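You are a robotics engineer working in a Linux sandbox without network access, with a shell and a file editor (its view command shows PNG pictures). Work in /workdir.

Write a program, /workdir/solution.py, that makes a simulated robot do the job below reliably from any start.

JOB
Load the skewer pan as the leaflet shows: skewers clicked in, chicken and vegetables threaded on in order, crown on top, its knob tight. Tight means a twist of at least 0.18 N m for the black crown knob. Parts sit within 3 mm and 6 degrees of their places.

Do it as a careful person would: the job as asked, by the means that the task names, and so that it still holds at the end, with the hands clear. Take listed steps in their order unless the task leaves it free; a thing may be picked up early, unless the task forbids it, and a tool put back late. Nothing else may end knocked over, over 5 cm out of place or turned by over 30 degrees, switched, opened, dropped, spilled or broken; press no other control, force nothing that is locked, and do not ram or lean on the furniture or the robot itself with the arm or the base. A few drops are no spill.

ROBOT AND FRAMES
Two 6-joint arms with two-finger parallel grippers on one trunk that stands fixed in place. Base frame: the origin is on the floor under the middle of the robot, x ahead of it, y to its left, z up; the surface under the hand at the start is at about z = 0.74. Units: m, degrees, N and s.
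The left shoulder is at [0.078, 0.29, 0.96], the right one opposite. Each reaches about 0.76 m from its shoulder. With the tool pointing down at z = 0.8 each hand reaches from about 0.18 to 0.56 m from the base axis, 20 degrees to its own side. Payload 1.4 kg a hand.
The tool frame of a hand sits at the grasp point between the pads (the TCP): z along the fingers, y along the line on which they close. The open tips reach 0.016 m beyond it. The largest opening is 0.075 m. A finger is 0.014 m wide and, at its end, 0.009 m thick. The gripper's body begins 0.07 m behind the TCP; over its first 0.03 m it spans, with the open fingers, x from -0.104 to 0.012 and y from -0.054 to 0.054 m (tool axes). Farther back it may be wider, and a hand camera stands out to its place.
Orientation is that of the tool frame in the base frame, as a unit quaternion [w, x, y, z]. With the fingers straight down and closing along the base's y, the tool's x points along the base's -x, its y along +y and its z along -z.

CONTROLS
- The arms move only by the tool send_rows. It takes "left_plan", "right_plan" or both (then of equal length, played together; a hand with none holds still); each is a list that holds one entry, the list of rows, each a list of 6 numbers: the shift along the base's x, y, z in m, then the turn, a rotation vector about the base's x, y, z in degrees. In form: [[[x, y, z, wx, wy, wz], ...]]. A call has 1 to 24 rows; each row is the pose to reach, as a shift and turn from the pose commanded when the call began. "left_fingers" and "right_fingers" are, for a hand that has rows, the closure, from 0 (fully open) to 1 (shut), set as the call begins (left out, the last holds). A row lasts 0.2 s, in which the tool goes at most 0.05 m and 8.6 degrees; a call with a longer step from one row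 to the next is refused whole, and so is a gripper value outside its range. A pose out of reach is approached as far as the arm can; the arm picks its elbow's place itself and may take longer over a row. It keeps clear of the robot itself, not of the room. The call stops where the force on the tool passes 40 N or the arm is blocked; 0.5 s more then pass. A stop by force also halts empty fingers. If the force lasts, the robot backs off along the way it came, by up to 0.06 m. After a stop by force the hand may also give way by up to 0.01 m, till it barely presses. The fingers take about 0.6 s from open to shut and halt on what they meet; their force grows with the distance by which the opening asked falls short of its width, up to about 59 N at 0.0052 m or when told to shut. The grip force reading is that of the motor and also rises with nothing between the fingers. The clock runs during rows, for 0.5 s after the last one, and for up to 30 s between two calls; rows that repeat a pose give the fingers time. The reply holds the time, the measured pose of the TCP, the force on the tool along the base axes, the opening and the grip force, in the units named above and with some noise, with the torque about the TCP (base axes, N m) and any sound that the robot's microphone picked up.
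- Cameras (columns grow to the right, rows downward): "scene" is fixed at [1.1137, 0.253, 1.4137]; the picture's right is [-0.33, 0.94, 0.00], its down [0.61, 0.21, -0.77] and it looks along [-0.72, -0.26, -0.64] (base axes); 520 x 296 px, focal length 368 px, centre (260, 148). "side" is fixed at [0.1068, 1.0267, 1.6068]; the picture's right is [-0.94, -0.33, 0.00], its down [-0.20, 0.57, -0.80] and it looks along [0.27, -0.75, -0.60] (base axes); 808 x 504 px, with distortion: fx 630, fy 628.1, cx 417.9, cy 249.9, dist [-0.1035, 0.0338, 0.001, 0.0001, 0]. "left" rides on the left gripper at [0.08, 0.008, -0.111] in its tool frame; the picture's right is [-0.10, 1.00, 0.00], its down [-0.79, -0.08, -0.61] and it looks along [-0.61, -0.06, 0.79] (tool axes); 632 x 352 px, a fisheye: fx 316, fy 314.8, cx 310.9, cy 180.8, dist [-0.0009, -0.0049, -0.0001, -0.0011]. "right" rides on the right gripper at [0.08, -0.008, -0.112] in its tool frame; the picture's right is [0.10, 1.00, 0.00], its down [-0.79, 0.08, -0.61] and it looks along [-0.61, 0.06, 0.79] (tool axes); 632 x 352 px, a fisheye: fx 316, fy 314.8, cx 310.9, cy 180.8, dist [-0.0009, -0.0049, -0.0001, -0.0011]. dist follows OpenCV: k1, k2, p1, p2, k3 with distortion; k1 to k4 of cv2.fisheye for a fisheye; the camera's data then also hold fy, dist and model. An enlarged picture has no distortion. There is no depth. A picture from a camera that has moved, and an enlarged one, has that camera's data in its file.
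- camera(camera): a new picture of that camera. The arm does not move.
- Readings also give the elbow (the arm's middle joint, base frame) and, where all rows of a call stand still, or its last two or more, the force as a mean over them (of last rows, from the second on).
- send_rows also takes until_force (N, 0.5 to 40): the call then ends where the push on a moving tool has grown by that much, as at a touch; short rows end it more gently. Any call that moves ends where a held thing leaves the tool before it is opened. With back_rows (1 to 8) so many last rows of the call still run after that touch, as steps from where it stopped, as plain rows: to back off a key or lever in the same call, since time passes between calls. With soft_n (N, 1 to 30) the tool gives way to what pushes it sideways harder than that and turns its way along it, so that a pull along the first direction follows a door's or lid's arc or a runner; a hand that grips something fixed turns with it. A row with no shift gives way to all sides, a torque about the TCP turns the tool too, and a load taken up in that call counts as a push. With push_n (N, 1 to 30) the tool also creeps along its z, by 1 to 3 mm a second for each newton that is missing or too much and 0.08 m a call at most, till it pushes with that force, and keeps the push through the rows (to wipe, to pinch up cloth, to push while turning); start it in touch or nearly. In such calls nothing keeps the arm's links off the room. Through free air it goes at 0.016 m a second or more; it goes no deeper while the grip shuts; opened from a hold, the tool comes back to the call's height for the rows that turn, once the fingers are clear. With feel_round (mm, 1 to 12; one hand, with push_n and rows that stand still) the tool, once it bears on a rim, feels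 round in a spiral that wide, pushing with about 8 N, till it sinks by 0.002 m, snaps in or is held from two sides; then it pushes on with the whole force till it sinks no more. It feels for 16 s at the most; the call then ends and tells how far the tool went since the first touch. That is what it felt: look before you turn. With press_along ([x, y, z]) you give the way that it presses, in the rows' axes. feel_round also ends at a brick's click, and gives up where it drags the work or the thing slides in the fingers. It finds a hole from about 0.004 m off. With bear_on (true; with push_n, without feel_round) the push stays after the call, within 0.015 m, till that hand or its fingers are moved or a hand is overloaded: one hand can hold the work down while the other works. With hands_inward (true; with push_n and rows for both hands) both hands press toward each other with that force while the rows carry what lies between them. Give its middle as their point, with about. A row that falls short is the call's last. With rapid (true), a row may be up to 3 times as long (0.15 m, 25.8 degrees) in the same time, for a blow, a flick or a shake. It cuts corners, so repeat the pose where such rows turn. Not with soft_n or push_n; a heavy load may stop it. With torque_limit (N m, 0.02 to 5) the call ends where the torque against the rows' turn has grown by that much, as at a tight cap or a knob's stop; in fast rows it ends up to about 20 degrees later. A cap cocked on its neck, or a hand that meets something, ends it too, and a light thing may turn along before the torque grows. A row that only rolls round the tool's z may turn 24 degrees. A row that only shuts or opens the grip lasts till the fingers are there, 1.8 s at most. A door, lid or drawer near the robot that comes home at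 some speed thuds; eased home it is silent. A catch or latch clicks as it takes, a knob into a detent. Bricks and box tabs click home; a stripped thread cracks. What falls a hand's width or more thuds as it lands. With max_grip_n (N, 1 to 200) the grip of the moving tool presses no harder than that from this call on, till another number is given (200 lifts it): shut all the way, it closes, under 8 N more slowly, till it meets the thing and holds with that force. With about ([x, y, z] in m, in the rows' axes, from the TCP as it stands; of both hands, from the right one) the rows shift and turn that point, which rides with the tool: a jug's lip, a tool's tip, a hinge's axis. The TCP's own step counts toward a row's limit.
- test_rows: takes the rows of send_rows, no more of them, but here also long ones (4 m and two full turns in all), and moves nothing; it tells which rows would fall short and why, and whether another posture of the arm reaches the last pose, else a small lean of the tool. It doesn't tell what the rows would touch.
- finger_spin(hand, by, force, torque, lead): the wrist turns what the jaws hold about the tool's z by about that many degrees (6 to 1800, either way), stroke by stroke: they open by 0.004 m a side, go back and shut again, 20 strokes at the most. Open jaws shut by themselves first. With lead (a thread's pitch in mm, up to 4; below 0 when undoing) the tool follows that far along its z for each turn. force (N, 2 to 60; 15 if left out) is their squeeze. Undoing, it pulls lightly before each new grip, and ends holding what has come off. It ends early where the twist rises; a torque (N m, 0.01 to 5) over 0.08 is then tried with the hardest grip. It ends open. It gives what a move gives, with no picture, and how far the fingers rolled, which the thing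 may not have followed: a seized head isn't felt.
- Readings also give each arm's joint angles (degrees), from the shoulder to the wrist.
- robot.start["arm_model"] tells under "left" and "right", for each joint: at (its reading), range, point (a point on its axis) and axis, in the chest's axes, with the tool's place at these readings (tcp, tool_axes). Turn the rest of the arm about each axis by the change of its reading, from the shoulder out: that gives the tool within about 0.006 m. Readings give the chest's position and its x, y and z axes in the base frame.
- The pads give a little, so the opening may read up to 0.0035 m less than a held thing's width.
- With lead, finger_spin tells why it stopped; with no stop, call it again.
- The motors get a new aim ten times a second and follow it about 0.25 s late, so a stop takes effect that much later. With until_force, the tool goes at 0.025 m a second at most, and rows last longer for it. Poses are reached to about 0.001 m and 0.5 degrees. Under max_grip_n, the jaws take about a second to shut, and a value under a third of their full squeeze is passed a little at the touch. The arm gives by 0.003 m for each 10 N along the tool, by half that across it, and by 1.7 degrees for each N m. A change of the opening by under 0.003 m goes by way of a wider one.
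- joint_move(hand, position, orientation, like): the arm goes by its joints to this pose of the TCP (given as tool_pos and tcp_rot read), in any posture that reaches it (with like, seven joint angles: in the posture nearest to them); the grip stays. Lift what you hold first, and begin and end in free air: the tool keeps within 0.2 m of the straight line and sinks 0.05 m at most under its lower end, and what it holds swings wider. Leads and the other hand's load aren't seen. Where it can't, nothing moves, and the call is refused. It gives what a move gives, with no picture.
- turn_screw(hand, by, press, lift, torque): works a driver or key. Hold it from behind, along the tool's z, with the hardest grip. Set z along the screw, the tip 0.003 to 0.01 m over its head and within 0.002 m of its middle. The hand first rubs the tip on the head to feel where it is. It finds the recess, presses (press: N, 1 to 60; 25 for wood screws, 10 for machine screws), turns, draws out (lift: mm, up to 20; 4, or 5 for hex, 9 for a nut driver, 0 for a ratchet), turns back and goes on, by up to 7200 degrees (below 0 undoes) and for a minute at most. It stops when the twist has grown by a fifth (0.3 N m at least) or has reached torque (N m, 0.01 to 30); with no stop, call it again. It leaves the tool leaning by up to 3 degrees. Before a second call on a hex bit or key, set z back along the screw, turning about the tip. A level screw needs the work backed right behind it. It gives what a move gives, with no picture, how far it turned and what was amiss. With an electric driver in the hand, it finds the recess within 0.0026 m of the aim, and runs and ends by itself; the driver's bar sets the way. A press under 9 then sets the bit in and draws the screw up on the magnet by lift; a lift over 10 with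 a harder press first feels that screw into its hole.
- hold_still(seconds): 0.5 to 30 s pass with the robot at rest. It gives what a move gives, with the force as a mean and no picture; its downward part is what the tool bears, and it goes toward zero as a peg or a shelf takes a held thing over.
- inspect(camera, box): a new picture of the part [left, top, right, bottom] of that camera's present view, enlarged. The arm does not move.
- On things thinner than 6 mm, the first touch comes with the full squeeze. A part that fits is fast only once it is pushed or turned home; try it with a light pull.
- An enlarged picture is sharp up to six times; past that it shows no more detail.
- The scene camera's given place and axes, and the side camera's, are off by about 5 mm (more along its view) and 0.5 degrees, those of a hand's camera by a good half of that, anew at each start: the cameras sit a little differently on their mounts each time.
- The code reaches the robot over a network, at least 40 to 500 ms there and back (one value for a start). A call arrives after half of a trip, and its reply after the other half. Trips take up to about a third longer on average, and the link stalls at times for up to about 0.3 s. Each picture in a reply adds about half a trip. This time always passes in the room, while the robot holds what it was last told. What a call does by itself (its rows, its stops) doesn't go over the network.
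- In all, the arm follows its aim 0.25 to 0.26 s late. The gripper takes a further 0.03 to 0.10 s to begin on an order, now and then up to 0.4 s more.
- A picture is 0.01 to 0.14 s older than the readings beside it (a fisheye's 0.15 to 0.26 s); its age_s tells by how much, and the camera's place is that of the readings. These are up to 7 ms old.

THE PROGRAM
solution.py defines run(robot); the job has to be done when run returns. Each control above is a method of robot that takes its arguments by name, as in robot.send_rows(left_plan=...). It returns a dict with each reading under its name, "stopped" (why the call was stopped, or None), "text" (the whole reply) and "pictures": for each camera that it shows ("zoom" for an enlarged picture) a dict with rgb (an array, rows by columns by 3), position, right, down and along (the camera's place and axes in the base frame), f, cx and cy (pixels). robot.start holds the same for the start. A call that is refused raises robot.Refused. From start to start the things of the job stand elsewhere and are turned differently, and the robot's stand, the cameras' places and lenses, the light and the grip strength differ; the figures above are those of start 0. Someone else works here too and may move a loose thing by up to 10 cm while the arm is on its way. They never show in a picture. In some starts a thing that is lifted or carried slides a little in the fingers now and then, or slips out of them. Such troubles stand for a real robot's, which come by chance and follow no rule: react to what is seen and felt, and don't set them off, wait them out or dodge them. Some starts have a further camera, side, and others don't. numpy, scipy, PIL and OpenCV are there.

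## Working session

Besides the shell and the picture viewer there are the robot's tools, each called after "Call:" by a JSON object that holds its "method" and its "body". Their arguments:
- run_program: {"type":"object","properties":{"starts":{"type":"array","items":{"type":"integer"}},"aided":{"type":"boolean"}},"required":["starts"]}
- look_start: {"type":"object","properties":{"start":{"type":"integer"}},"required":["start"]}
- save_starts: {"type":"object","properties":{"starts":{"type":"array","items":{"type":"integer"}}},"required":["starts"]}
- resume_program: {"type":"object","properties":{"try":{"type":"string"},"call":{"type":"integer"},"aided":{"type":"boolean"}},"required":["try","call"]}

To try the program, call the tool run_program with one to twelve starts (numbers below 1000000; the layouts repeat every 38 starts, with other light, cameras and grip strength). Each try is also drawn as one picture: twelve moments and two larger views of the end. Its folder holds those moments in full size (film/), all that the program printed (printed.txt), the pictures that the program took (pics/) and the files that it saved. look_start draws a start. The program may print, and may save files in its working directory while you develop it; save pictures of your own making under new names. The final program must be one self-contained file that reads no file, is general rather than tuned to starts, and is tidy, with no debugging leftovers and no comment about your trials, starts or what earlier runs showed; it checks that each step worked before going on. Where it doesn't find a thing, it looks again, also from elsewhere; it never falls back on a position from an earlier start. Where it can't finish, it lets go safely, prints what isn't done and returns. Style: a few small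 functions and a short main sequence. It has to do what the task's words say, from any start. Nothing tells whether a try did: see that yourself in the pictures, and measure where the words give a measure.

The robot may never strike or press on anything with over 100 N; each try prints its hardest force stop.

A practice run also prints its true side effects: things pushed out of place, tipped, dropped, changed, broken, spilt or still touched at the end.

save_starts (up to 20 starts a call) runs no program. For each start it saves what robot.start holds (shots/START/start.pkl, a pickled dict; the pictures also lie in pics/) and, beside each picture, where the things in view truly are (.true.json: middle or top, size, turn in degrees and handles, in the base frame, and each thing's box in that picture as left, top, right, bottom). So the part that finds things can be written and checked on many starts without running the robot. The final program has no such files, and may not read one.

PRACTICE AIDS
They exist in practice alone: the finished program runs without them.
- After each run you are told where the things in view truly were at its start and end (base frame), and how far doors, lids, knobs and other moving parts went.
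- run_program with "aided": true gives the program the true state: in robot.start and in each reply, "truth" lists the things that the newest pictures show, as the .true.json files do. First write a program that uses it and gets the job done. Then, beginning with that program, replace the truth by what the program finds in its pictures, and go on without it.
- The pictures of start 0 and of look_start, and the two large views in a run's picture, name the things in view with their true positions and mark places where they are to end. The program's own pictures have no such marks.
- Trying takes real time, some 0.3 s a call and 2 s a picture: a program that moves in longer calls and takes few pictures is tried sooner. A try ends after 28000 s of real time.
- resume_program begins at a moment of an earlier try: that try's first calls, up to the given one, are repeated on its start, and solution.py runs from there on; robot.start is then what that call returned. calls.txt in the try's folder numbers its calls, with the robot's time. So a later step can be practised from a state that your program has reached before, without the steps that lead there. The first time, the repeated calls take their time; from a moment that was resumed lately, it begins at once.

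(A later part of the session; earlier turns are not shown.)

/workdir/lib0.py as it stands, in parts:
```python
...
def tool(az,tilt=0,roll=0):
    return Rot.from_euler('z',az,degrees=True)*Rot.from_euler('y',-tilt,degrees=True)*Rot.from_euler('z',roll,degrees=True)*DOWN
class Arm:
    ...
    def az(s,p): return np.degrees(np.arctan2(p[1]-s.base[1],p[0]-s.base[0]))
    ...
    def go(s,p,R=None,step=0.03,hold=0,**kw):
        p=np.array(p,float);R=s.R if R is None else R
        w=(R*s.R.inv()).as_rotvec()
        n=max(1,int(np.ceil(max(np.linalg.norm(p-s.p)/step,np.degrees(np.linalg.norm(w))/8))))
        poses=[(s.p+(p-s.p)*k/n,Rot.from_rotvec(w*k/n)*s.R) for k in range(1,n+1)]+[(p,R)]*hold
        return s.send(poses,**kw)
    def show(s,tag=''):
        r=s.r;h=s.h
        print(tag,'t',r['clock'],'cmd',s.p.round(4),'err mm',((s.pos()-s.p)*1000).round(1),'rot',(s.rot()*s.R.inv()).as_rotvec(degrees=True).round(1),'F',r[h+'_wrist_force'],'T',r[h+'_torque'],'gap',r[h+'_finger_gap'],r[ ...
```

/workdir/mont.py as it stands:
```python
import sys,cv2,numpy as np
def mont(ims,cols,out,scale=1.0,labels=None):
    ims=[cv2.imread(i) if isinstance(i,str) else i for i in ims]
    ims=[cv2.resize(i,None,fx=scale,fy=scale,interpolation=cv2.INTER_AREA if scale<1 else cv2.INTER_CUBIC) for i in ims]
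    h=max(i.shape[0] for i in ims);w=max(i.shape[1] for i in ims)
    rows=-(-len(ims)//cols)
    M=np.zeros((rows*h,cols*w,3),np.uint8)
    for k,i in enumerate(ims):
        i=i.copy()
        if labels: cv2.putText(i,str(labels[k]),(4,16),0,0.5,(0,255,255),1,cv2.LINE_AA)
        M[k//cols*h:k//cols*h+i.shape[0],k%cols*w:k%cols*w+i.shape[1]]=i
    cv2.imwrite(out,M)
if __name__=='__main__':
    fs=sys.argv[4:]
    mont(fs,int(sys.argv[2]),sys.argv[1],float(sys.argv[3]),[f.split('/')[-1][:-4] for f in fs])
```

```bash
cd /workdir; d=$(ls -d runs/* | tail -1); cut -c1-210 $d/printed.txt | sed 's/gap 0.07.* q/q/; s/cmd \[[^]]*\]//; s/T \[[^]]*\]//'; cat $d/pics/00*zoom.json
```

```text
clock: 1.5
left_tool_pos: [0.304, 0.1466, 0.9582]
left_tcp_rot: [0.013, 0.007, 1.0, 0.001]
left_wrist_force: [0.4, 0.9, 0.2]
left_torque: [0.0, -0.01, 0.04]
left_finger_gap: 0.0749
left_finger_force: 0.0
left_joint angles: [28.7, 11.0, 0.0, 96.9, 70.9, 90.8, 28.0]
left_elbow: [0.1219, 0.2677, 1.2195]
right_tool_pos: [0.443, -0.2479, 0.9399]
right_tcp_rot: [0.144, -0.052, 0.988, 0.011]
right_wrist_force: [9.1, 2.1, 2.0]
right_torque: [0.04, 0.13, -0.07]
right_finger_gap: 0.075
right_finger_force: 0.0
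right_joint angles: [7.7, 19.9, 0.0, 89.6, 53.9, 90.0, 1.7]
right_elbow: [0.1667, -0.2837, 1.2075]
right joints allow a turn about the tool's z of: [120.0, -120.0]
chest position: [0.0024, -0.0007, 0.9588]
chest axes: [[1.0, 0.0, 0.0], [0.0, 1.0, 0.0], [0.0, 0.0, 1.0]]
[]
 t 1.5  err mm [ -7.    2.1 -10.1] rot [-0.   3.4 -1.2] F [9.1, 2.1, 2.0]  q [7.7, 19.9, 0.0, 89.6, 53.9, 90.0, 1.7]
0.8907527923583984
hold t 3.2  err mm [-0.7  3.3 -9.2] rot [ 0.   2.2 -0.3] F [9.5, 3.0, 0.9]  q [7.6, 19.8, 0.0, 89.8, 52.7, 90.0, 0.7]
ax0 1 t 4.2  err mm [-1.7  3.3 -9.3] rot [ 0.   2.2 -0.3] F [8.1, 2.8, 0.6]  q [7.6, 19.8, 0.0, 89.8, 52.7, 90.0, 0.7]
ax0 2 t 5.3  err mm [-2.7  3.2 -9.3] rot [ 0.   2.2 -0.3] F [5.5, 1.9, 0.7]  q [7.6, 19.8, 0.0, 89.8, 52.7, 90.0, 0.7]
ax0 3 t 6.4  err mm [-3.6  3.2 -9.2] rot [ 0.   2.2 -0.3] F [4.2, 1.6, -0.4]  q [7.6, 19.8, 0.0, 89.8, 52.7, 90.0, 0.7]
ax0 4 t 7.5  err mm [-4.6  3.1 -9.2] rot [ 0.   2.2 -0.3] F [0.0, 0.8, -1.2]  q [7.6, 19.8, 0.0, 89.7, 52.7, 90.0, 0.7]
ax0 5 t 8.5  err mm [-5.5  3.  -9.1] rot [ 0.   2.2 -0.3] F [1.6, 1.3, -1.9]  q [7.6, 19.8, 0.0, 89.7, 52.7, 90.0, 0.7]
ax0 6 t 9.6  err mm [-6.4  3.  -9. ] rot [ 0.   2.2 -0.3] F [-0.6, 1.0, -1.5]  q [7.6, 19.8, 0.0, 89.7, 52.7, 90.0, 0.7]
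ax0 7 t 10.7  err mm [-7.2  2.9 -8.9] rot [ 0.   2.2 -0.3] F [-2.9, 0.4, -3.2]  q [7.6, 19.8, 0.0, 89.7, 52.7, 90.0, 0.6]
ax0 8 t 11.7  err mm [-7.9  2.6 -9. ] rot [-0.1  2.1 -0.3] F [-5.0, 0.6, -3.4]  q [7.6, 19.8, 0.0, 89.6, 52.7, 90.0, 0.7]
ax0 7 t 12.8  err mm [-6.8  2.5 -8.8] rot [ 0.   2.  -0.3] F [-3.4, 0.1, -3.3]  q [7.6, 19.8, 0.0, 89.5, 52.7, 90.0, 0.7]
ax0 6 t 13.9  err mm [-5.7  2.5 -8.7] rot [ 0.   2.  -0.3] F [-1.9, 0.4, -2.5]  q [7.6, 19.8, 0.0, 89.5, 52.7, 90.0, 0.6]
ax0 5 t 14.9  err mm [-4.6  2.4 -8.5] rot [ 0.   2.  -0.3] F [-0.5, 1.0, -1.7]  q [7.6, 19.8, 0.0, 89.5, 52.6, 90.0, 0.6]
ax0 4 t 16.1  err mm [-4.5  2.4 -8.5] rot [-0.1  1.9 -0.4] F [0.8, 0.8, -1.7]  q [7.6, 19.8, 0.0, 89.5, 52.6, 90.0, 0.6]
ax0 3 t 17.2  err mm [-3.5  2.4 -8.3] rot [-0.1  1.9 -0.4] F [4.6, 1.3, -0.1]  q [7.6, 19.8, 0.0, 89.5, 52.6, 90.0, 0.6]
ax0 2 t 18.3  err mm [-2.5  2.3 -8.2] rot [-0.1  1.9 -0.4] F [6.0, 0.0, 0.5]  q [7.6, 19.7, 0.0, 89.5, 52.6, 90.0, 0.6]
ax0 1 t 19.3  err mm [-1.6  2.4 -8.1] rot [-0.1  1.9 -0.4] F [8.2, 2.1, 0.2]  q [7.6, 19.7, 0.0, 89.5, 52.6, 90.0, 0.6]
ax0 0 t 20.5  err mm [-0.7  2.4 -8.1] rot [-0.1  1.9 -0.4] F [10.2, 1.1, 2.2]  q [7.6, 19.7, 0.0, 89.6, 52.6, 90.0, 0.6]
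ax0 -1 t 21.6  err mm [-0.4  2.1 -7.2] rot [-0.1  1.9 -0.4] F [9.7, 1.1, 2.8]  q [7.6, 19.5, 0.0, 89.8, 52.6, 90.0, 0.6]
ax0 -2 t 22.6  err mm [ 0.5  2.1 -7.2] rot [-0.1  1.9 -0.4] F [9.4, 1.6, 1.7]  q [7.6, 19.5, 0.0, 89.8, 52.6, 90.0, 0.6]
ax0 -3 t 23.7  err mm [-1.9  1.7 -8.1] rot [-0.   2.2 -0.2] F [9.9, 1.8, 1.8]  q [7.6, 19.2, 0.0, 90.5, 52.6, 90.0, 0.6]
ax0 -4 t 24.9  err mm [-1.3  1.5 -8. ] rot [ 0.   2.2 -0.3] F [9.0, 1.0, 1.9]  q [7.6, 19.0, 0.0, 90.6, 52.5, 90.0, 0.6]
ax0 0 t 26.0  err mm [-6.2  2.2 -7.7] rot [ 0.   2.2 -0.3] F [0.4, 0.1, -1.5]  q [7.5, 19.1, 0.0, 90.6, 52.6, 90.0, 0.6]
ax1 1 t 27.1  err mm [-4.6  1.3 -8. ] rot [-0.   2.2 -0.2] F [2.6, -0.3, -0.4]  q [7.6, 19.1, 0.0, 90.6, 52.5, 90.0, 0.6]
ax1 2 t 28.1  err mm [-4.6  0.7 -8. ] rot [-0.   2.2 -0.2] F [0.8, 0.8, -1.1]  q [7.7, 19.1, 0.0, 90.6, 52.5, 90.0, 0.6]
ax1 3 t 29.2  err mm [-5.2  1.2 -8.3] rot [-0.   2.1 -0.1] F [1.3, -1.2, -0.8]  q [7.8, 19.1, 0.0, 90.5, 52.5, 90.0, 0.6]
ax1 4 t 30.2  err mm [-5.2  0.5 -8.2] rot [-0.   2.1 -0.1] F [0.6, 0.3, -1.4]  q [7.8, 19.1, 0.0, 90.5, 52.5, 90.0, 0.7]
ax1 5 t 31.3  err mm [-5.1 -0.3 -8.1] rot [-0.   2.1 -0.1] F [0.5, -0.7, -0.7]  q [7.9, 19.0, 0.0, 90.5, 52.5, 90.0, 0.7]
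ax1 6 t 32.4  err mm [-4.2 -2.6 -8. ] rot [-0.   2.1 -0.1] F [1.1, -1.2, 0.4]  q [7.9, 19.0, 0.0, 90.5, 52.5, 90.0, 0.7]
ax1 7 t 33.6  err mm [-4.3 -2.3 -7.9] rot [-0.   2.1  0. ] F [2.1, -0.8, -0.2]  q [8.0, 19.0, 0.0, 90.5, 52.5, 90.0, 0.7]
ax1 8 t 34.7  err mm [-4.2 -3.1 -7.8] rot [-0.  2.  0.] F [2.4, -1.4, -0.7]  q [8.0, 19.0, 0.0, 90.5, 52.5, 90.0, 0.7]
ax1 7 t 35.8  err mm [-4.2 -2.1 -7.7] rot [-0.  2.  0.] F [3.5, -0.7, -0.5]  q [8.0, 19.0, 0.0, 90.5, 52.5, 90.0, 0.7]
ax1 6 t 36.8  err mm [-4.2 -1.1 -7.7] rot [-0.  2.  0.] F [3.7, -0.5, -0.3]  q [8.0, 19.0, 0.0, 90.5, 52.5, 90.0, 0.7]
ax1 5 t 37.9  err mm [-4.1 -0.4 -7.7] rot [-0.  2.  0.] F [4.2, 0.4, 1.1]  q [8.0, 19.0, 0.0, 90.5, 52.5, 90.0, 0.7]
ax1 4 t 39.0  err mm [-4.5  0.9 -7.6] rot [-0.   2.  -0.1] F [2.4, 0.2, -0.8]  q [7.9, 19.0, 0.0, 90.5, 52.5, 90.0, 0.7]
ax1 3 t 40.0  err mm [-4.4  1.4 -7.5] rot [-0.   2.1 -0.1] F [4.6, 1.2, 0.4]  q [7.8, 19.0, 0.0, 90.5, 52.5, 90.0, 0.7]
ax1 2 t 41.1  err mm [-5.6  1.4 -7.5] rot [ 0.   1.9 -0.3] F [3.5, 1.4, 0.7]  q [7.7, 19.0, 0.0, 90.5, 52.5, 90.0, 0.6]
ax1 1 t 42.1  err mm [-5.6  2.3 -7.5] rot [ 0.   1.9 -0.3] F [3.4, 1.2, -0.1]  q [7.7, 18.9, 0.0, 90.5, 52.5, 90.0, 0.6]
ax1 0 t 43.1  err mm [-5.6  3.2 -7.4] rot [ 0.   1.9 -0.3] F [3.8, 1.1, 0.3]  q [7.7, 18.9, 0.0, 90.5, 52.5, 89.9, 0.6]
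ax1 -1 t 44.2  err mm [-5.5  4.  -7.4] rot [ 0.   1.9 -0.3] F [2.7, 1.8, -0.3]  q [7.6, 18.9, 0.0, 90.5, 52.5, 89.9, 0.6]
ax1 -2 t 45.3  err mm [-3.5  3.7 -7.2] rot [ 0.   1.9 -0.3] F [5.3, 2.3, 0.2]  q [7.6, 18.9, 0.0, 90.5, 52.5, 89.9, 0.6]
ax1 -3 t 46.3  err mm [-3.2  4.5 -5.9] rot [-0.1  1.9 -0.4] F [3.6, 1.7, 0.9]  q [7.4, 18.9, 0.0, 90.5, 52.5, 89.9, 0.5]
ax1 -4 t 47.4  err mm [-3.1  5.1 -5.8] rot [-0.1  1.9 -0.4] F [4.5, 2.8, 0.4]  q [7.3, 18.9, 0.0, 90.5, 52.5, 89.9, 0.4]
ax1 0 t 48.5  err mm [-3.2  1.6 -5.8] rot [-0.1  1.9 -0.3] F [5.0, 1.0, 1.2]  q [7.4, 18.9, 0.0, 90.5, 52.4, 89.9, 0.4]
ax2 1 t 49.5  err mm [-3.2  1.5 -6.7] rot [-0.1  1.9 -0.3] F [3.5, 1.7, 0.8]  q [7.4, 18.9, 0.0, 90.5, 52.4, 89.9, 0.4]
ax2 2 t 50.6  err mm [-3.2  1.4 -7.7] rot [-0.1  1.9 -0.3] F [3.1, 1.0, -0.1]  q [7.4, 18.9, 0.0, 90.5, 52.4, 89.9, 0.4]
ax2 3 t 51.7  err mm [-3.1  1.3 -8.5] rot [ 0.   1.8 -0.3] F [1.1, 0.9, -0.8]  q [7.4, 18.9, 0.0, 90.5, 52.5, 89.9, 0.4]
ax2 4 t 52.7  err mm [-3.1  1.3 -9.4] rot [ 0.   1.8 -0.3] F [-0.7, 0.8, -2.7]  q [7.4, 18.9, 0.0, 90.5, 52.5, 89.9, 0.4]
ax2 5 t 53.8  err mm [ -4.    0.1 -11. ] rot [ 0.   1.8 -0.3] F [0.1, 0.1, -2.7]  q [7.4, 18.8, 0.0, 90.5, 52.5, 89.9, 0.4]
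ax2 6 t 54.9  err mm [ -3.9   0.1 -11.8] rot [ 0.   1.8 -0.3] F [-2.5, 0.7, -3.7]  q [7.4, 18.8, 0.0, 90.4, 52.5, 89.9, 0.4]
ax2 7 t 55.9  err mm [ -3.7   0.5 -12.5] rot [-0.1  1.8 -0.3] F [-1.7, -0.3, -4.8]  q [7.4, 18.8, 0.0, 90.4, 52.5, 89.9, 0.4]
ax2 8 t 57.0  err mm [ -1.3   0.3 -12.7] rot [-0.   1.2 -0.2] F [-1.5, 0.8, -4.5]  q [7.4, 18.8, 0.0, 89.9, 52.5, 89.9, 0.4]
ax2 7 t 58.0  err mm [ -1.2   0.5 -11.6] rot [-0.   1.2 -0.2] F [-1.4, 0.3, -3.4]  q [7.4, 18.8, 0.0, 89.9, 52.5, 89.9, 0.4]
ax2 6 t 59.1  err mm [ -1.2   0.4 -10.4] rot [-0.   1.2 -0.2] F [1.9, 0.6, -1.8]  q [7.4, 18.8, 0.0, 89.9, 52.5, 89.9, 0.4]
ax2 5 t 60.1  err mm [-1.1  0.4 -9.3] rot [-0.   1.1 -0.2] F [2.5, 0.5, -2.2]  q [7.4, 18.8, 0.0, 89.9, 52.5, 89.9, 0.4]
ax2 4 t 61.2  err mm [-1.1  0.4 -8.3] rot [-0.   1.1 -0.2] F [3.5, 0.3, -0.2]  q [7.4, 18.8, 0.0, 89.9, 52.5, 89.9, 0.4]
ax2 3 t 62.3  err mm [-1.1  0.3 -7.2] rot [-0.   1.1 -0.2] F [3.1, 0.6, 0.5]  q [7.4, 18.8, 0.0, 89.9, 52.5, 89.9, 0.4]
ax2 2 t 63.4  err mm [-1.1  0.3 -6.2] rot [-0.   1.1 -0.2] F [4.1, 0.6, -0.3]  q [7.4, 18.8, 0.0, 89.9, 52.5, 89.9, 0.4]
ax2 1 t 64.4  err mm [-1.1  0.4 -5.3] rot [-0.   1.1 -0.2] F [3.0, 0.7, 0.6]  q [7.4, 18.8, 0.0, 89.9, 52.5, 89.9, 0.4]
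ax2 0 t 65.5  err mm [-1.1  0.4 -4.2] rot [-0.   1.1 -0.2] F [6.2, 0.6, 2.1]  q [7.4, 18.8, 0.0, 89.9, 52.4, 89.9, 0.4]
ax2 -1 t 66.5  err mm [-1.1  0.4 -3.3] rot [-0.   1.1 -0.2] F [4.9, 1.9, 1.2]  q [7.4, 18.8, 0.0, 89.9, 52.4, 89.9, 0.4]
ax2 -2 t 67.6  err mm [-0.9  0.5 -2.4] rot [ 0.1  1.  -0.3] F [4.8, 0.7, 2.5]  q [7.4, 18.8, 0.0, 89.9, 52.3, 89.9, 0.4]
ax2 -3 t 68.6  err mm [-0.8  0.1 -1.2] rot [ 0.1  1.  -0.3] F [6.7, 0.2, 1.8]  q [7.4, 18.7, 0.0, 90.2, 52.0, 89.9, 0.4]
ax2 -4 t 69.7  err mm [-0.6  0.  -0.5] rot [ 0.1  1.  -0.2] F [5.9, 1.9, 3.3]  q [7.4, 18.7, 0.0, 90.3, 51.8, 89.9, 0.4]
ax2 0 t 70.9  err mm [-0.6 -0.1 -4.4] rot [ 0.1  1.  -0.2] F [5.5, 1.4, 1.0]  q [7.4, 18.7, 0.0, 90.3, 51.9, 89.9, 0.4]
37.650461196899414
39.28167653083801
40.38169765472412
41.44044351577759
41.86813807487488cat: 'runs/006_start0/pics/00*zoom.json': No such file or directory
```

```bash
cd /workdir; d=$(ls -d runs/* | tail -1); ls $d $d/pics
```

```text
runs/006_start0:
calls.txt
film
film.png
pics
printed.txt
solution.py

runs/006_start0/pics:
000_left.json
000_left.png
000_right.json
000_right.png
000_scene.json
000_scene.png
000_side.json
000_side.png
079_right.json
079_right.png
080_zoom.json
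080_zoom.png
081_zoom.json
081_zoom.png
082_zoom.json
082_zoom.png
```

```bash
cd /workdir; d=runs/006_start0; python3 mont.py pics/m.png 2 1.3 $d/pics/079_right.png $d/pics/08*zoom.png; cat $d/pics/079*.json; echo; cat $d/pics/08[01]*.json; tail -5 $d/calls.txt
```

```text
{"position": [0.3405, -0.2712, 1.0228], "right": [-0.2139, 0.9764, -0.0293], "down": [0.5302, 0.1413, 0.836], "along": [0.8205, 0.1633, -0.548], "f": 316.0, "cx": 310.9, "cy": 180.8, "fy": 314.8, "dist": [-0.0009, -0.0049, -0.0001, -0.0011], "model": "fisheye", "age_s": 0.204}
{"position": [0.3405, -0.2712, 1.0228], "right": [-0.2139, 0.9764, -0.0293], "down": [0.5302, 0.1413, 0.836], "along": [0.8205, 0.1633, -0.548], "f": 1878.6, "cx": 306.2, "cy": 323.8, "age_s": 0.199}{"position": [0.3404, -0.2712, 1.0228], "right": [-0.2139, 0.9764, -0.0293], "down": [0.5302, 0.1413, 0.836], "along": [0.8204, 0.1633, -0.548], "f": 504.3, "cx": 466.2, "cy": 525.2, "age_s": 0.194}65 70.9 s send_rows
66 71.3 s camera
67 71.8 s inspect
68 72.3 s inspect
69 72.9 s inspect
```

View /workdir/pics/m.png

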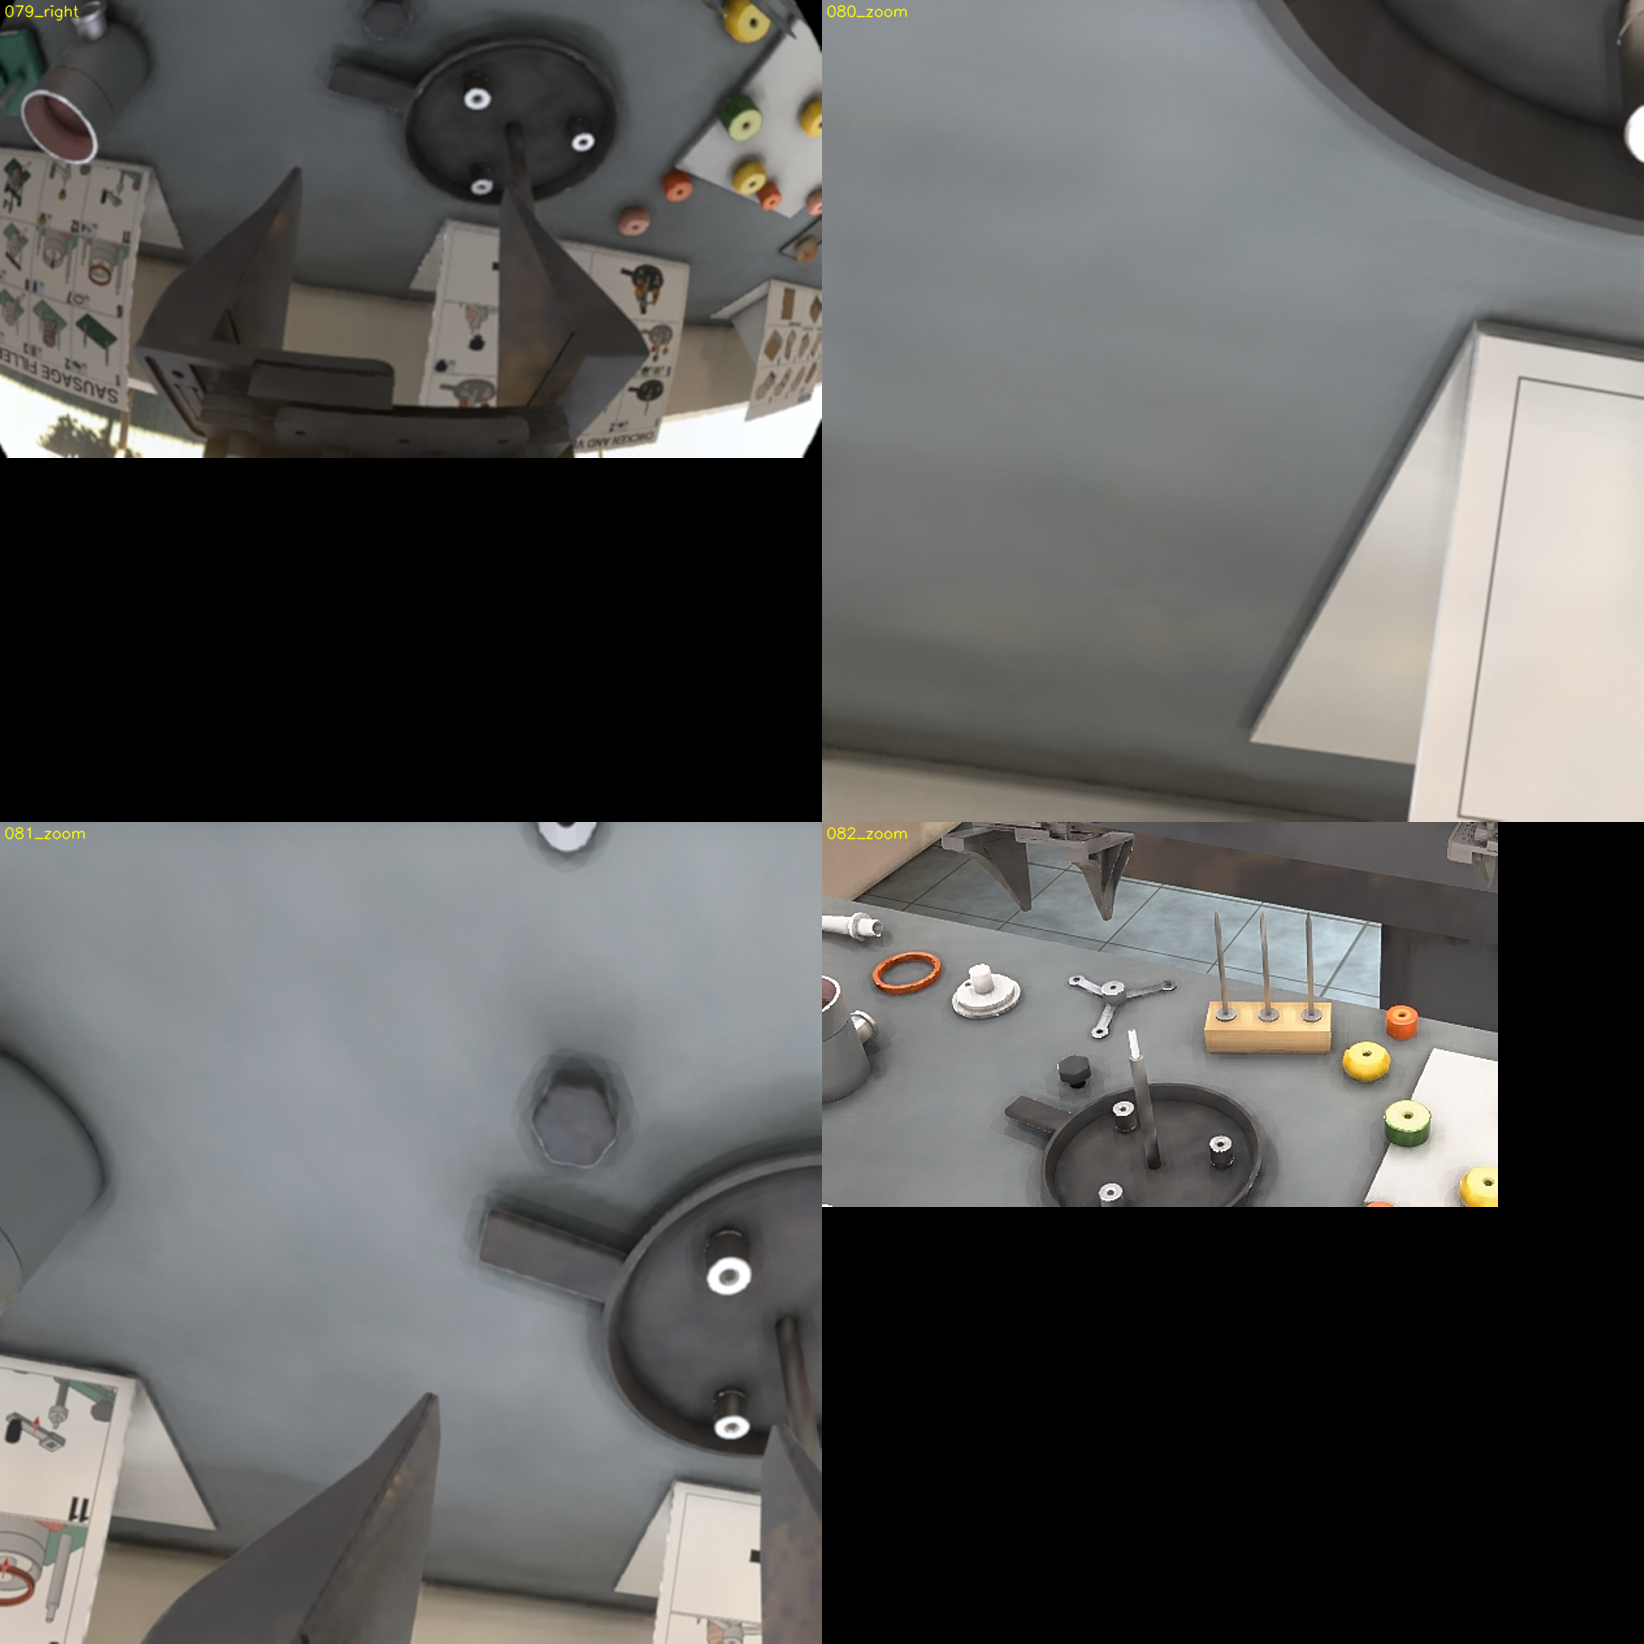

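```bash
cd /workdir; cat lib0.py > solution.py; cat >> solution.py <<'E'
def run(robot):
    A=Arm(robot,'right')
    c=np.array([0.555,-0.132,0.865])
    R=tool(A.az(c),30)
    A.go(c+[-0.02,-0.007,0.08],R,hold=3);A.show()
    robot.camera(camera='right')
    A.go(c,R,hold=3,step=0.015);A.show()
    robot.inspect(camera='right',box=[200,0,420,220])
    robot.inspect(camera='scene',box=[130,100,250,220])
    r=A.go(c,R,hold=6,fingers=1.0,max_grip_n=30);A.show('grip');print(r['text'][-300:])
    robot.inspect(camera='scene',box=[130,100,250,220])
    for k in range(1,6):
        r=A.go(c+np.array([-0.008,-0.008,0])*k,R,step=0.004);A.show('drag')
    robot.inspect(camera='scene',box=[130,100,250,220])
    c=A.p
    for k in range(1,4):
        r=A.go(c+[0,0,0.012*k],R,step=0.004);A.show('lift')
    robot.inspect(camera='scene',box=[130,100,250,220])
    A.go(c,step=0.004);A.show()
    A.go(c,fingers=0,hold=4)
    A.go(c+[0,0,0.09])
E
```

```text
(no output)
```

Call:
{"method": "run_program", "body": {"starts": [0], "aided": true}}

```text
start 0: the program ran to its end; ended at 33 s after 20 calls; force stops 0; side effects: none; picture: runs/007_start0/film.png
truly, at the start (base frame, m): skewer pan middle [0.551, -0.165, 0.821], turned -97.0 degrees; squash round middle [0.5, 0.166, 0.761], turned -84.0 degrees; chicken chunk middle [0.444, 0.419, 0.751], turned -33.0 degrees; courgette round middle [0.292, 0.334, 0.757], turned 111.0 degrees; carrot round middle [0.559, 0.088, 0.751], turned -105.0 degrees; courgette round middle [0.441, 0.076, 0.761], turned 95.0 degrees; chicken chunk middle [0.634, 0.079, 0.751], turned 67.0 degrees; courgette round middle [0.299, 0.163, 0.758], turned 1.0 degrees; squash round middle [0.385, 0.182, 0.761], turned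 -118.0 degrees; carrot round middle [0.511, 0.236, 0.761], turned -61.0 degrees; chicken chunk middle [0.479, 0.359, 0.761], turned -90.0 degrees; carrot round middle [0.28, 0.022, 0.751], turned 40.0 degrees; squash round middle [0.355, 0.007, 0.751], turned -80.0 degrees; three-armed crown middle [0.347, -0.294, 0.749], turned -76.0 degrees; steel skewer middle [0.325, -0.064, 0.823], turned -72.0 degrees; steel skewer middle [0.339, -0.107, 0.823], turned -72.0 degrees
truly, at the end (base frame, m): skewer pan middle [0.525, -0.183, 0.821], turned -93.0 degrees; squash round middle [0.5, 0.166, 0.761], turned -84.0 degrees; chicken chunk middle [0.444, 0.419, 0.751], turned -33.0 degrees; courgette round middle [0.292, 0.334, 0.757], turned 111.0 degrees; carrot round middle [0.559, 0.088, 0.751], turned -105.0 degrees; courgette round middle [0.441, 0.076, 0.761], turned 95.0 degrees; chicken chunk middle [0.634, 0.079, 0.751], turned 67.0 degrees; courgette round middle [0.299, 0.163, 0.758], turned 1.0 degrees; squash round middle [0.385, 0.182, 0.761], turned -118.0 degrees; carrot round middle [0.511, 0.236, 0.761], turned -61.0 degrees; chicken chunk middle [0.479, 0.359, 0.761], turned -90.0 degrees; carrot round middle [0.28, 0.022, 0.751], turned 40.0 degrees; squash round middle [0.355, 0.007, 0.751], turned -80.0 degrees; three-armed crown middle [0.347, -0.294, 0.749], turned -76.0 degrees; steel skewer middle [0.325, -0.064, 0.823], turned -72.0 degrees; steel skewer middle [0.339, -0.107, 0.823], turned -72.0 degrees
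d [ 0.535 -0.139  0.945] err mm [-9.3 -5.3  1.2] rot [ 0.2  1.2 -1.1] F [-10.1, -4.8, -2.3] T [0.01, 0.15, -0.08] gap 0.075 0.1 q [18.3, 32.5, 0.0, 72.4, 46.2, 89.7, 0.9]
 t 6.2 cmd [ 0.555 -0.132  0.865] err mm [ 0.6 -1.6 15.3] rot [ 0.8 -0.7 -0.9] F [0.4, -1.7, 3.0] T [0.04, 0.14, -0.05] gap 0.075 0.0 q [18.4, 40.3, 0.0, 75.6, 33.2, 89.8, 0.8]
grip t 12.3 cmd [ 0.555 -0.132  0.865] err mm [ 0.2  1.3 13. ] rot [ 1.2 -0.5 -0.2] F [-2.4, -1.2, 3.9] T [0.15, 0.13, 0.0] gap 0.0114 26.5 q [18.7, 40.3, 0.0, 75.6, 33.1, 89.4, 0.7]
ght_finger_force: 26.5
right_joint angles: [18.7, 40.3, 0.0, 75.6, 33.1, 89.4, 0.7]
right_elbow: [0.2403, -0.2374, 1.1586]
right joints allow a turn about the tool's z of: [120.0, -120.0]
chest position: [0.0023, -0.0007, 0.9588]
chest axes: [[1.0, 0.0, 0.0001], [0.0, 1.0, 0.0], [-0.0001, 0.0, 1.0]]
drag t 14.3 cmd [ 0.547 -0.14   0.865] err mm [ 9.5  6.9 14.1] rot [ 1.3 -1.5 -0.1] F [8.1, 3.4, 7.5] T [-0.11, 0.25, -0.07] gap 0.0114 26.8 q [18.4, 39.3, 0.0, 77.6, 31.1, 89.3, 0.3]
drag t 15.9 cmd [ 0.539 -0.148  0.865] err mm [15.5 14.6 13.3] rot [ 1.9 -3.5  0.3] F [10.6, 5.6, 5.4] T [-0.04, 0.24, -0.05] gap 0.0113 27.4 q [18.3, 37.5, 0.0, 81.4, 27.1, 89.1, -0.3]
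drag t 17.4 cmd [ 0.531 -0.156  0.865] err mm [22.9 21.2 15. ] rot [ 2.7 -5.5  0.9] F [10.9, 7.6, 2.4] T [-0.1, 0.18, -0.04] gap 0.0113 26.2 q [18.1, 35.7, 0.0, 85.3, 22.9, 88.4, -0.9]
drag t 18.8 cmd [ 0.523 -0.164  0.865] err mm [30.8 28.  14.5] rot [ 3.5 -7.1  1.3] F [13.4, 9.5, 0.1] T [-0.27, 0.07, -0.2] gap 0.0113 25.8 q [17.8, 34.3, 0.0, 88.4, 19.5, 87.8, -1.3]
drag t 20.3 cmd [ 0.515 -0.172  0.865] err mm [32.  33.5 13.9] rot [ 4.  -7.7  2.3] F [13.8, 9.1, -0.5] T [-0.22, -0.11, -0.18] gap 0.0113 26.4 q [17.4, 32.4, 0.0, 92.0, 17.2, 86.8, -2.2]
lift t 22.5 cmd [ 0.515 -0.172  0.877] err mm [27.6 29.2  2.5] rot [ 3.7 -6.7  2.4] F [8.9, 7.1, -3.6] T [-0.12, -0.12, -0.03] gap 0.0114 27.2 q [17.2, 32.0, 0.0, 92.0, 18.5, 86.6, -2.5]
lift t 24.3 cmd [ 0.515 -0.172  0.889] err mm [19.7 25.6 -9.1] rot [ 2.9 -4.8  2.2] F [5.1, 5.5, -7.2] T [-0.1, -0.3, 0.08] gap 0.0114 26.4 q [17.0, 31.6, 0.0, 91.5, 21.5, 86.6, -2.7]
lift t 26.0 cmd [ 0.515 -0.172  0.901] err mm [ 11.8  19.9 -20.1] rot [ 1.9 -2.2  2.3] F [4.8, 3.7, -8.0] T [-0.03, -0.21, 0.05] gap 0.0114 27.4 q [16.7, 31.5, 0.0, 90.3, 25.6, 86.8, -3.0]
 t 29.4 cmd [ 0.515 -0.172  0.865] err mm [10.2 18.8 14.4] rot [ 2.  -2.9  2.2] F [7.4, 4.7, 5.2] T [-0.25, 0.06, 0.02] gap 0.0114 26.7 q [16.7, 30.7, 0.0, 92.3, 23.6, 86.8, -3.0]
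```

```bash
cd /workdir; d=$(ls -d runs/* | tail -1); python3 mont.py pics/m.png 3 1 $(ls $d/pics/*.png | grep -v /000_)
```

```text
(no output)
```

View /workdir/pics/m.png

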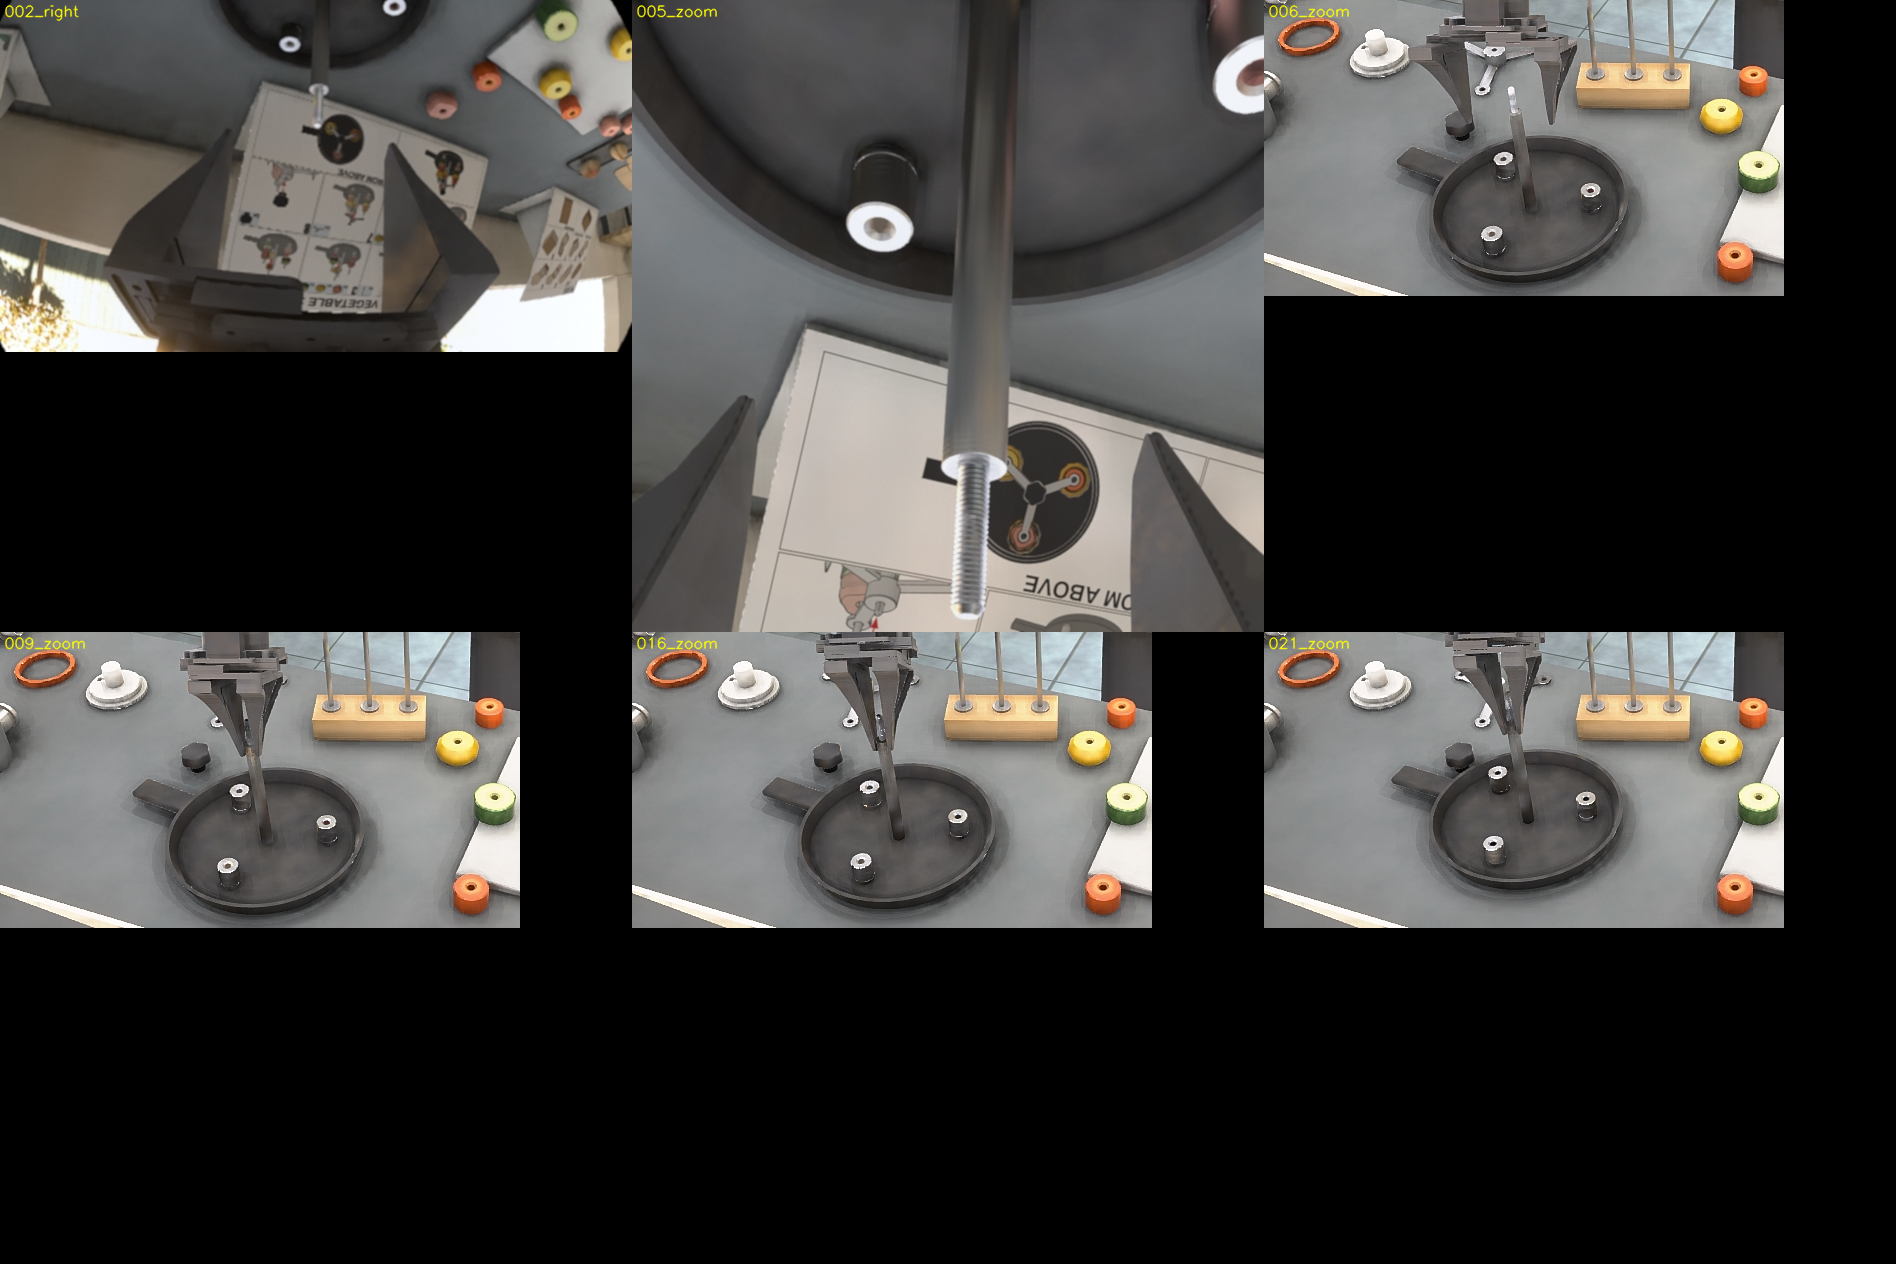

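```bash
cd /workdir
cat > dev.py <<'E'
import numpy as np,pickle,json,glob,cv2
def truth(i):
    T={}
    for f in glob.glob(f'/workdir/shots/{i}/pics/*.true.json'):
        for t in json.load(open(f))['things']: T[(t['name'],tuple(t['centre']))]=t
    return list(T.values())
def start(i): return pickle.load(open(f'/workdir/shots/{i}/start.pkl','rb'))
def pan_truth(T):
    pan=[t for t in T if t['name']=='skewer pan'][0]
    y=np.radians(pan['yaw']);return np.array(pan['centre'][:2])-0.0335*np.array([np.cos(y),np.sin(y)]),y
def load(f):
    f=f.replace('.png','').replace('.json','')
    d=json.load(open(f+'.json'));d={k:np.array(v) if isinstance(v,list) else v for k,v in d.items()}
    d['rgb']=cv2.imread(f+'.png')[:,:,::-1].copy();return d
def proj(c,P):
    d=np.asarray(P)-c['position'];x,y,z=d@c['right'],d@c['down'],d@c['along']
    k=c.get('dist')
    if c.get('model')=='fisheye':
        r=np.hypot(x,y)+1e-12;t=np.arctan2(r,z);s=t*(1+k[0]*t**2+k[1]*t**4+k[2]*t**6+k[3]*t**8)/r;u,v=x*s,y*s
    else:
        u,v=x/z,y/z
        if k is not None:
            r=u*u+v*v;s=1+k[0]*r+k[1]*r*r+k[4]*r**3
            u,v=u*s+2*k[2]*u*v+k[3]*(r+2*u*u),v*s+k[2]*(r+2*v*v)+2*k[3]*u*v
    return np.stack([c['f']*u+c['cx'],c.get('fy',c['f'])*v+c['cy']],-1)
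def ortho(c,x0,x1,y0,y1,res=0.002,z=0.745):
    X,Y=np.meshgrid(np.arange(x1,x0,-res),np.arange(y1,y0,-res),indexing='ij')
    uv=proj(c,np.stack([X,Y,X*0+z],-1)).astype(np.float32)
    return cv2.remap(c['rgb'][:,:,::-1].copy(),uv[...,0]-.5,uv[...,1]-.5,cv2.INTER_LINEAR)
E
python3 - <<'E'
from dev import *
from mont import mont
ims=[]
for i in range(38):
    s=start(i);im=ortho(s['pictures']['scene'],0.05,0.8,-0.7,0.25,0.0025)
    cv2.circle(im,(int(0.55/0.0025),int(0.74/0.0025)),int(0.42/0.0025),(0,0,255),1)
    ims.append(im)
mont(ims[:20],5,'pics/m.png',1,list(range(20)))
mont(ims[20:],5,'pics/m2.png',1,list(range(20,38)))
E
```

```text
(no output)
```

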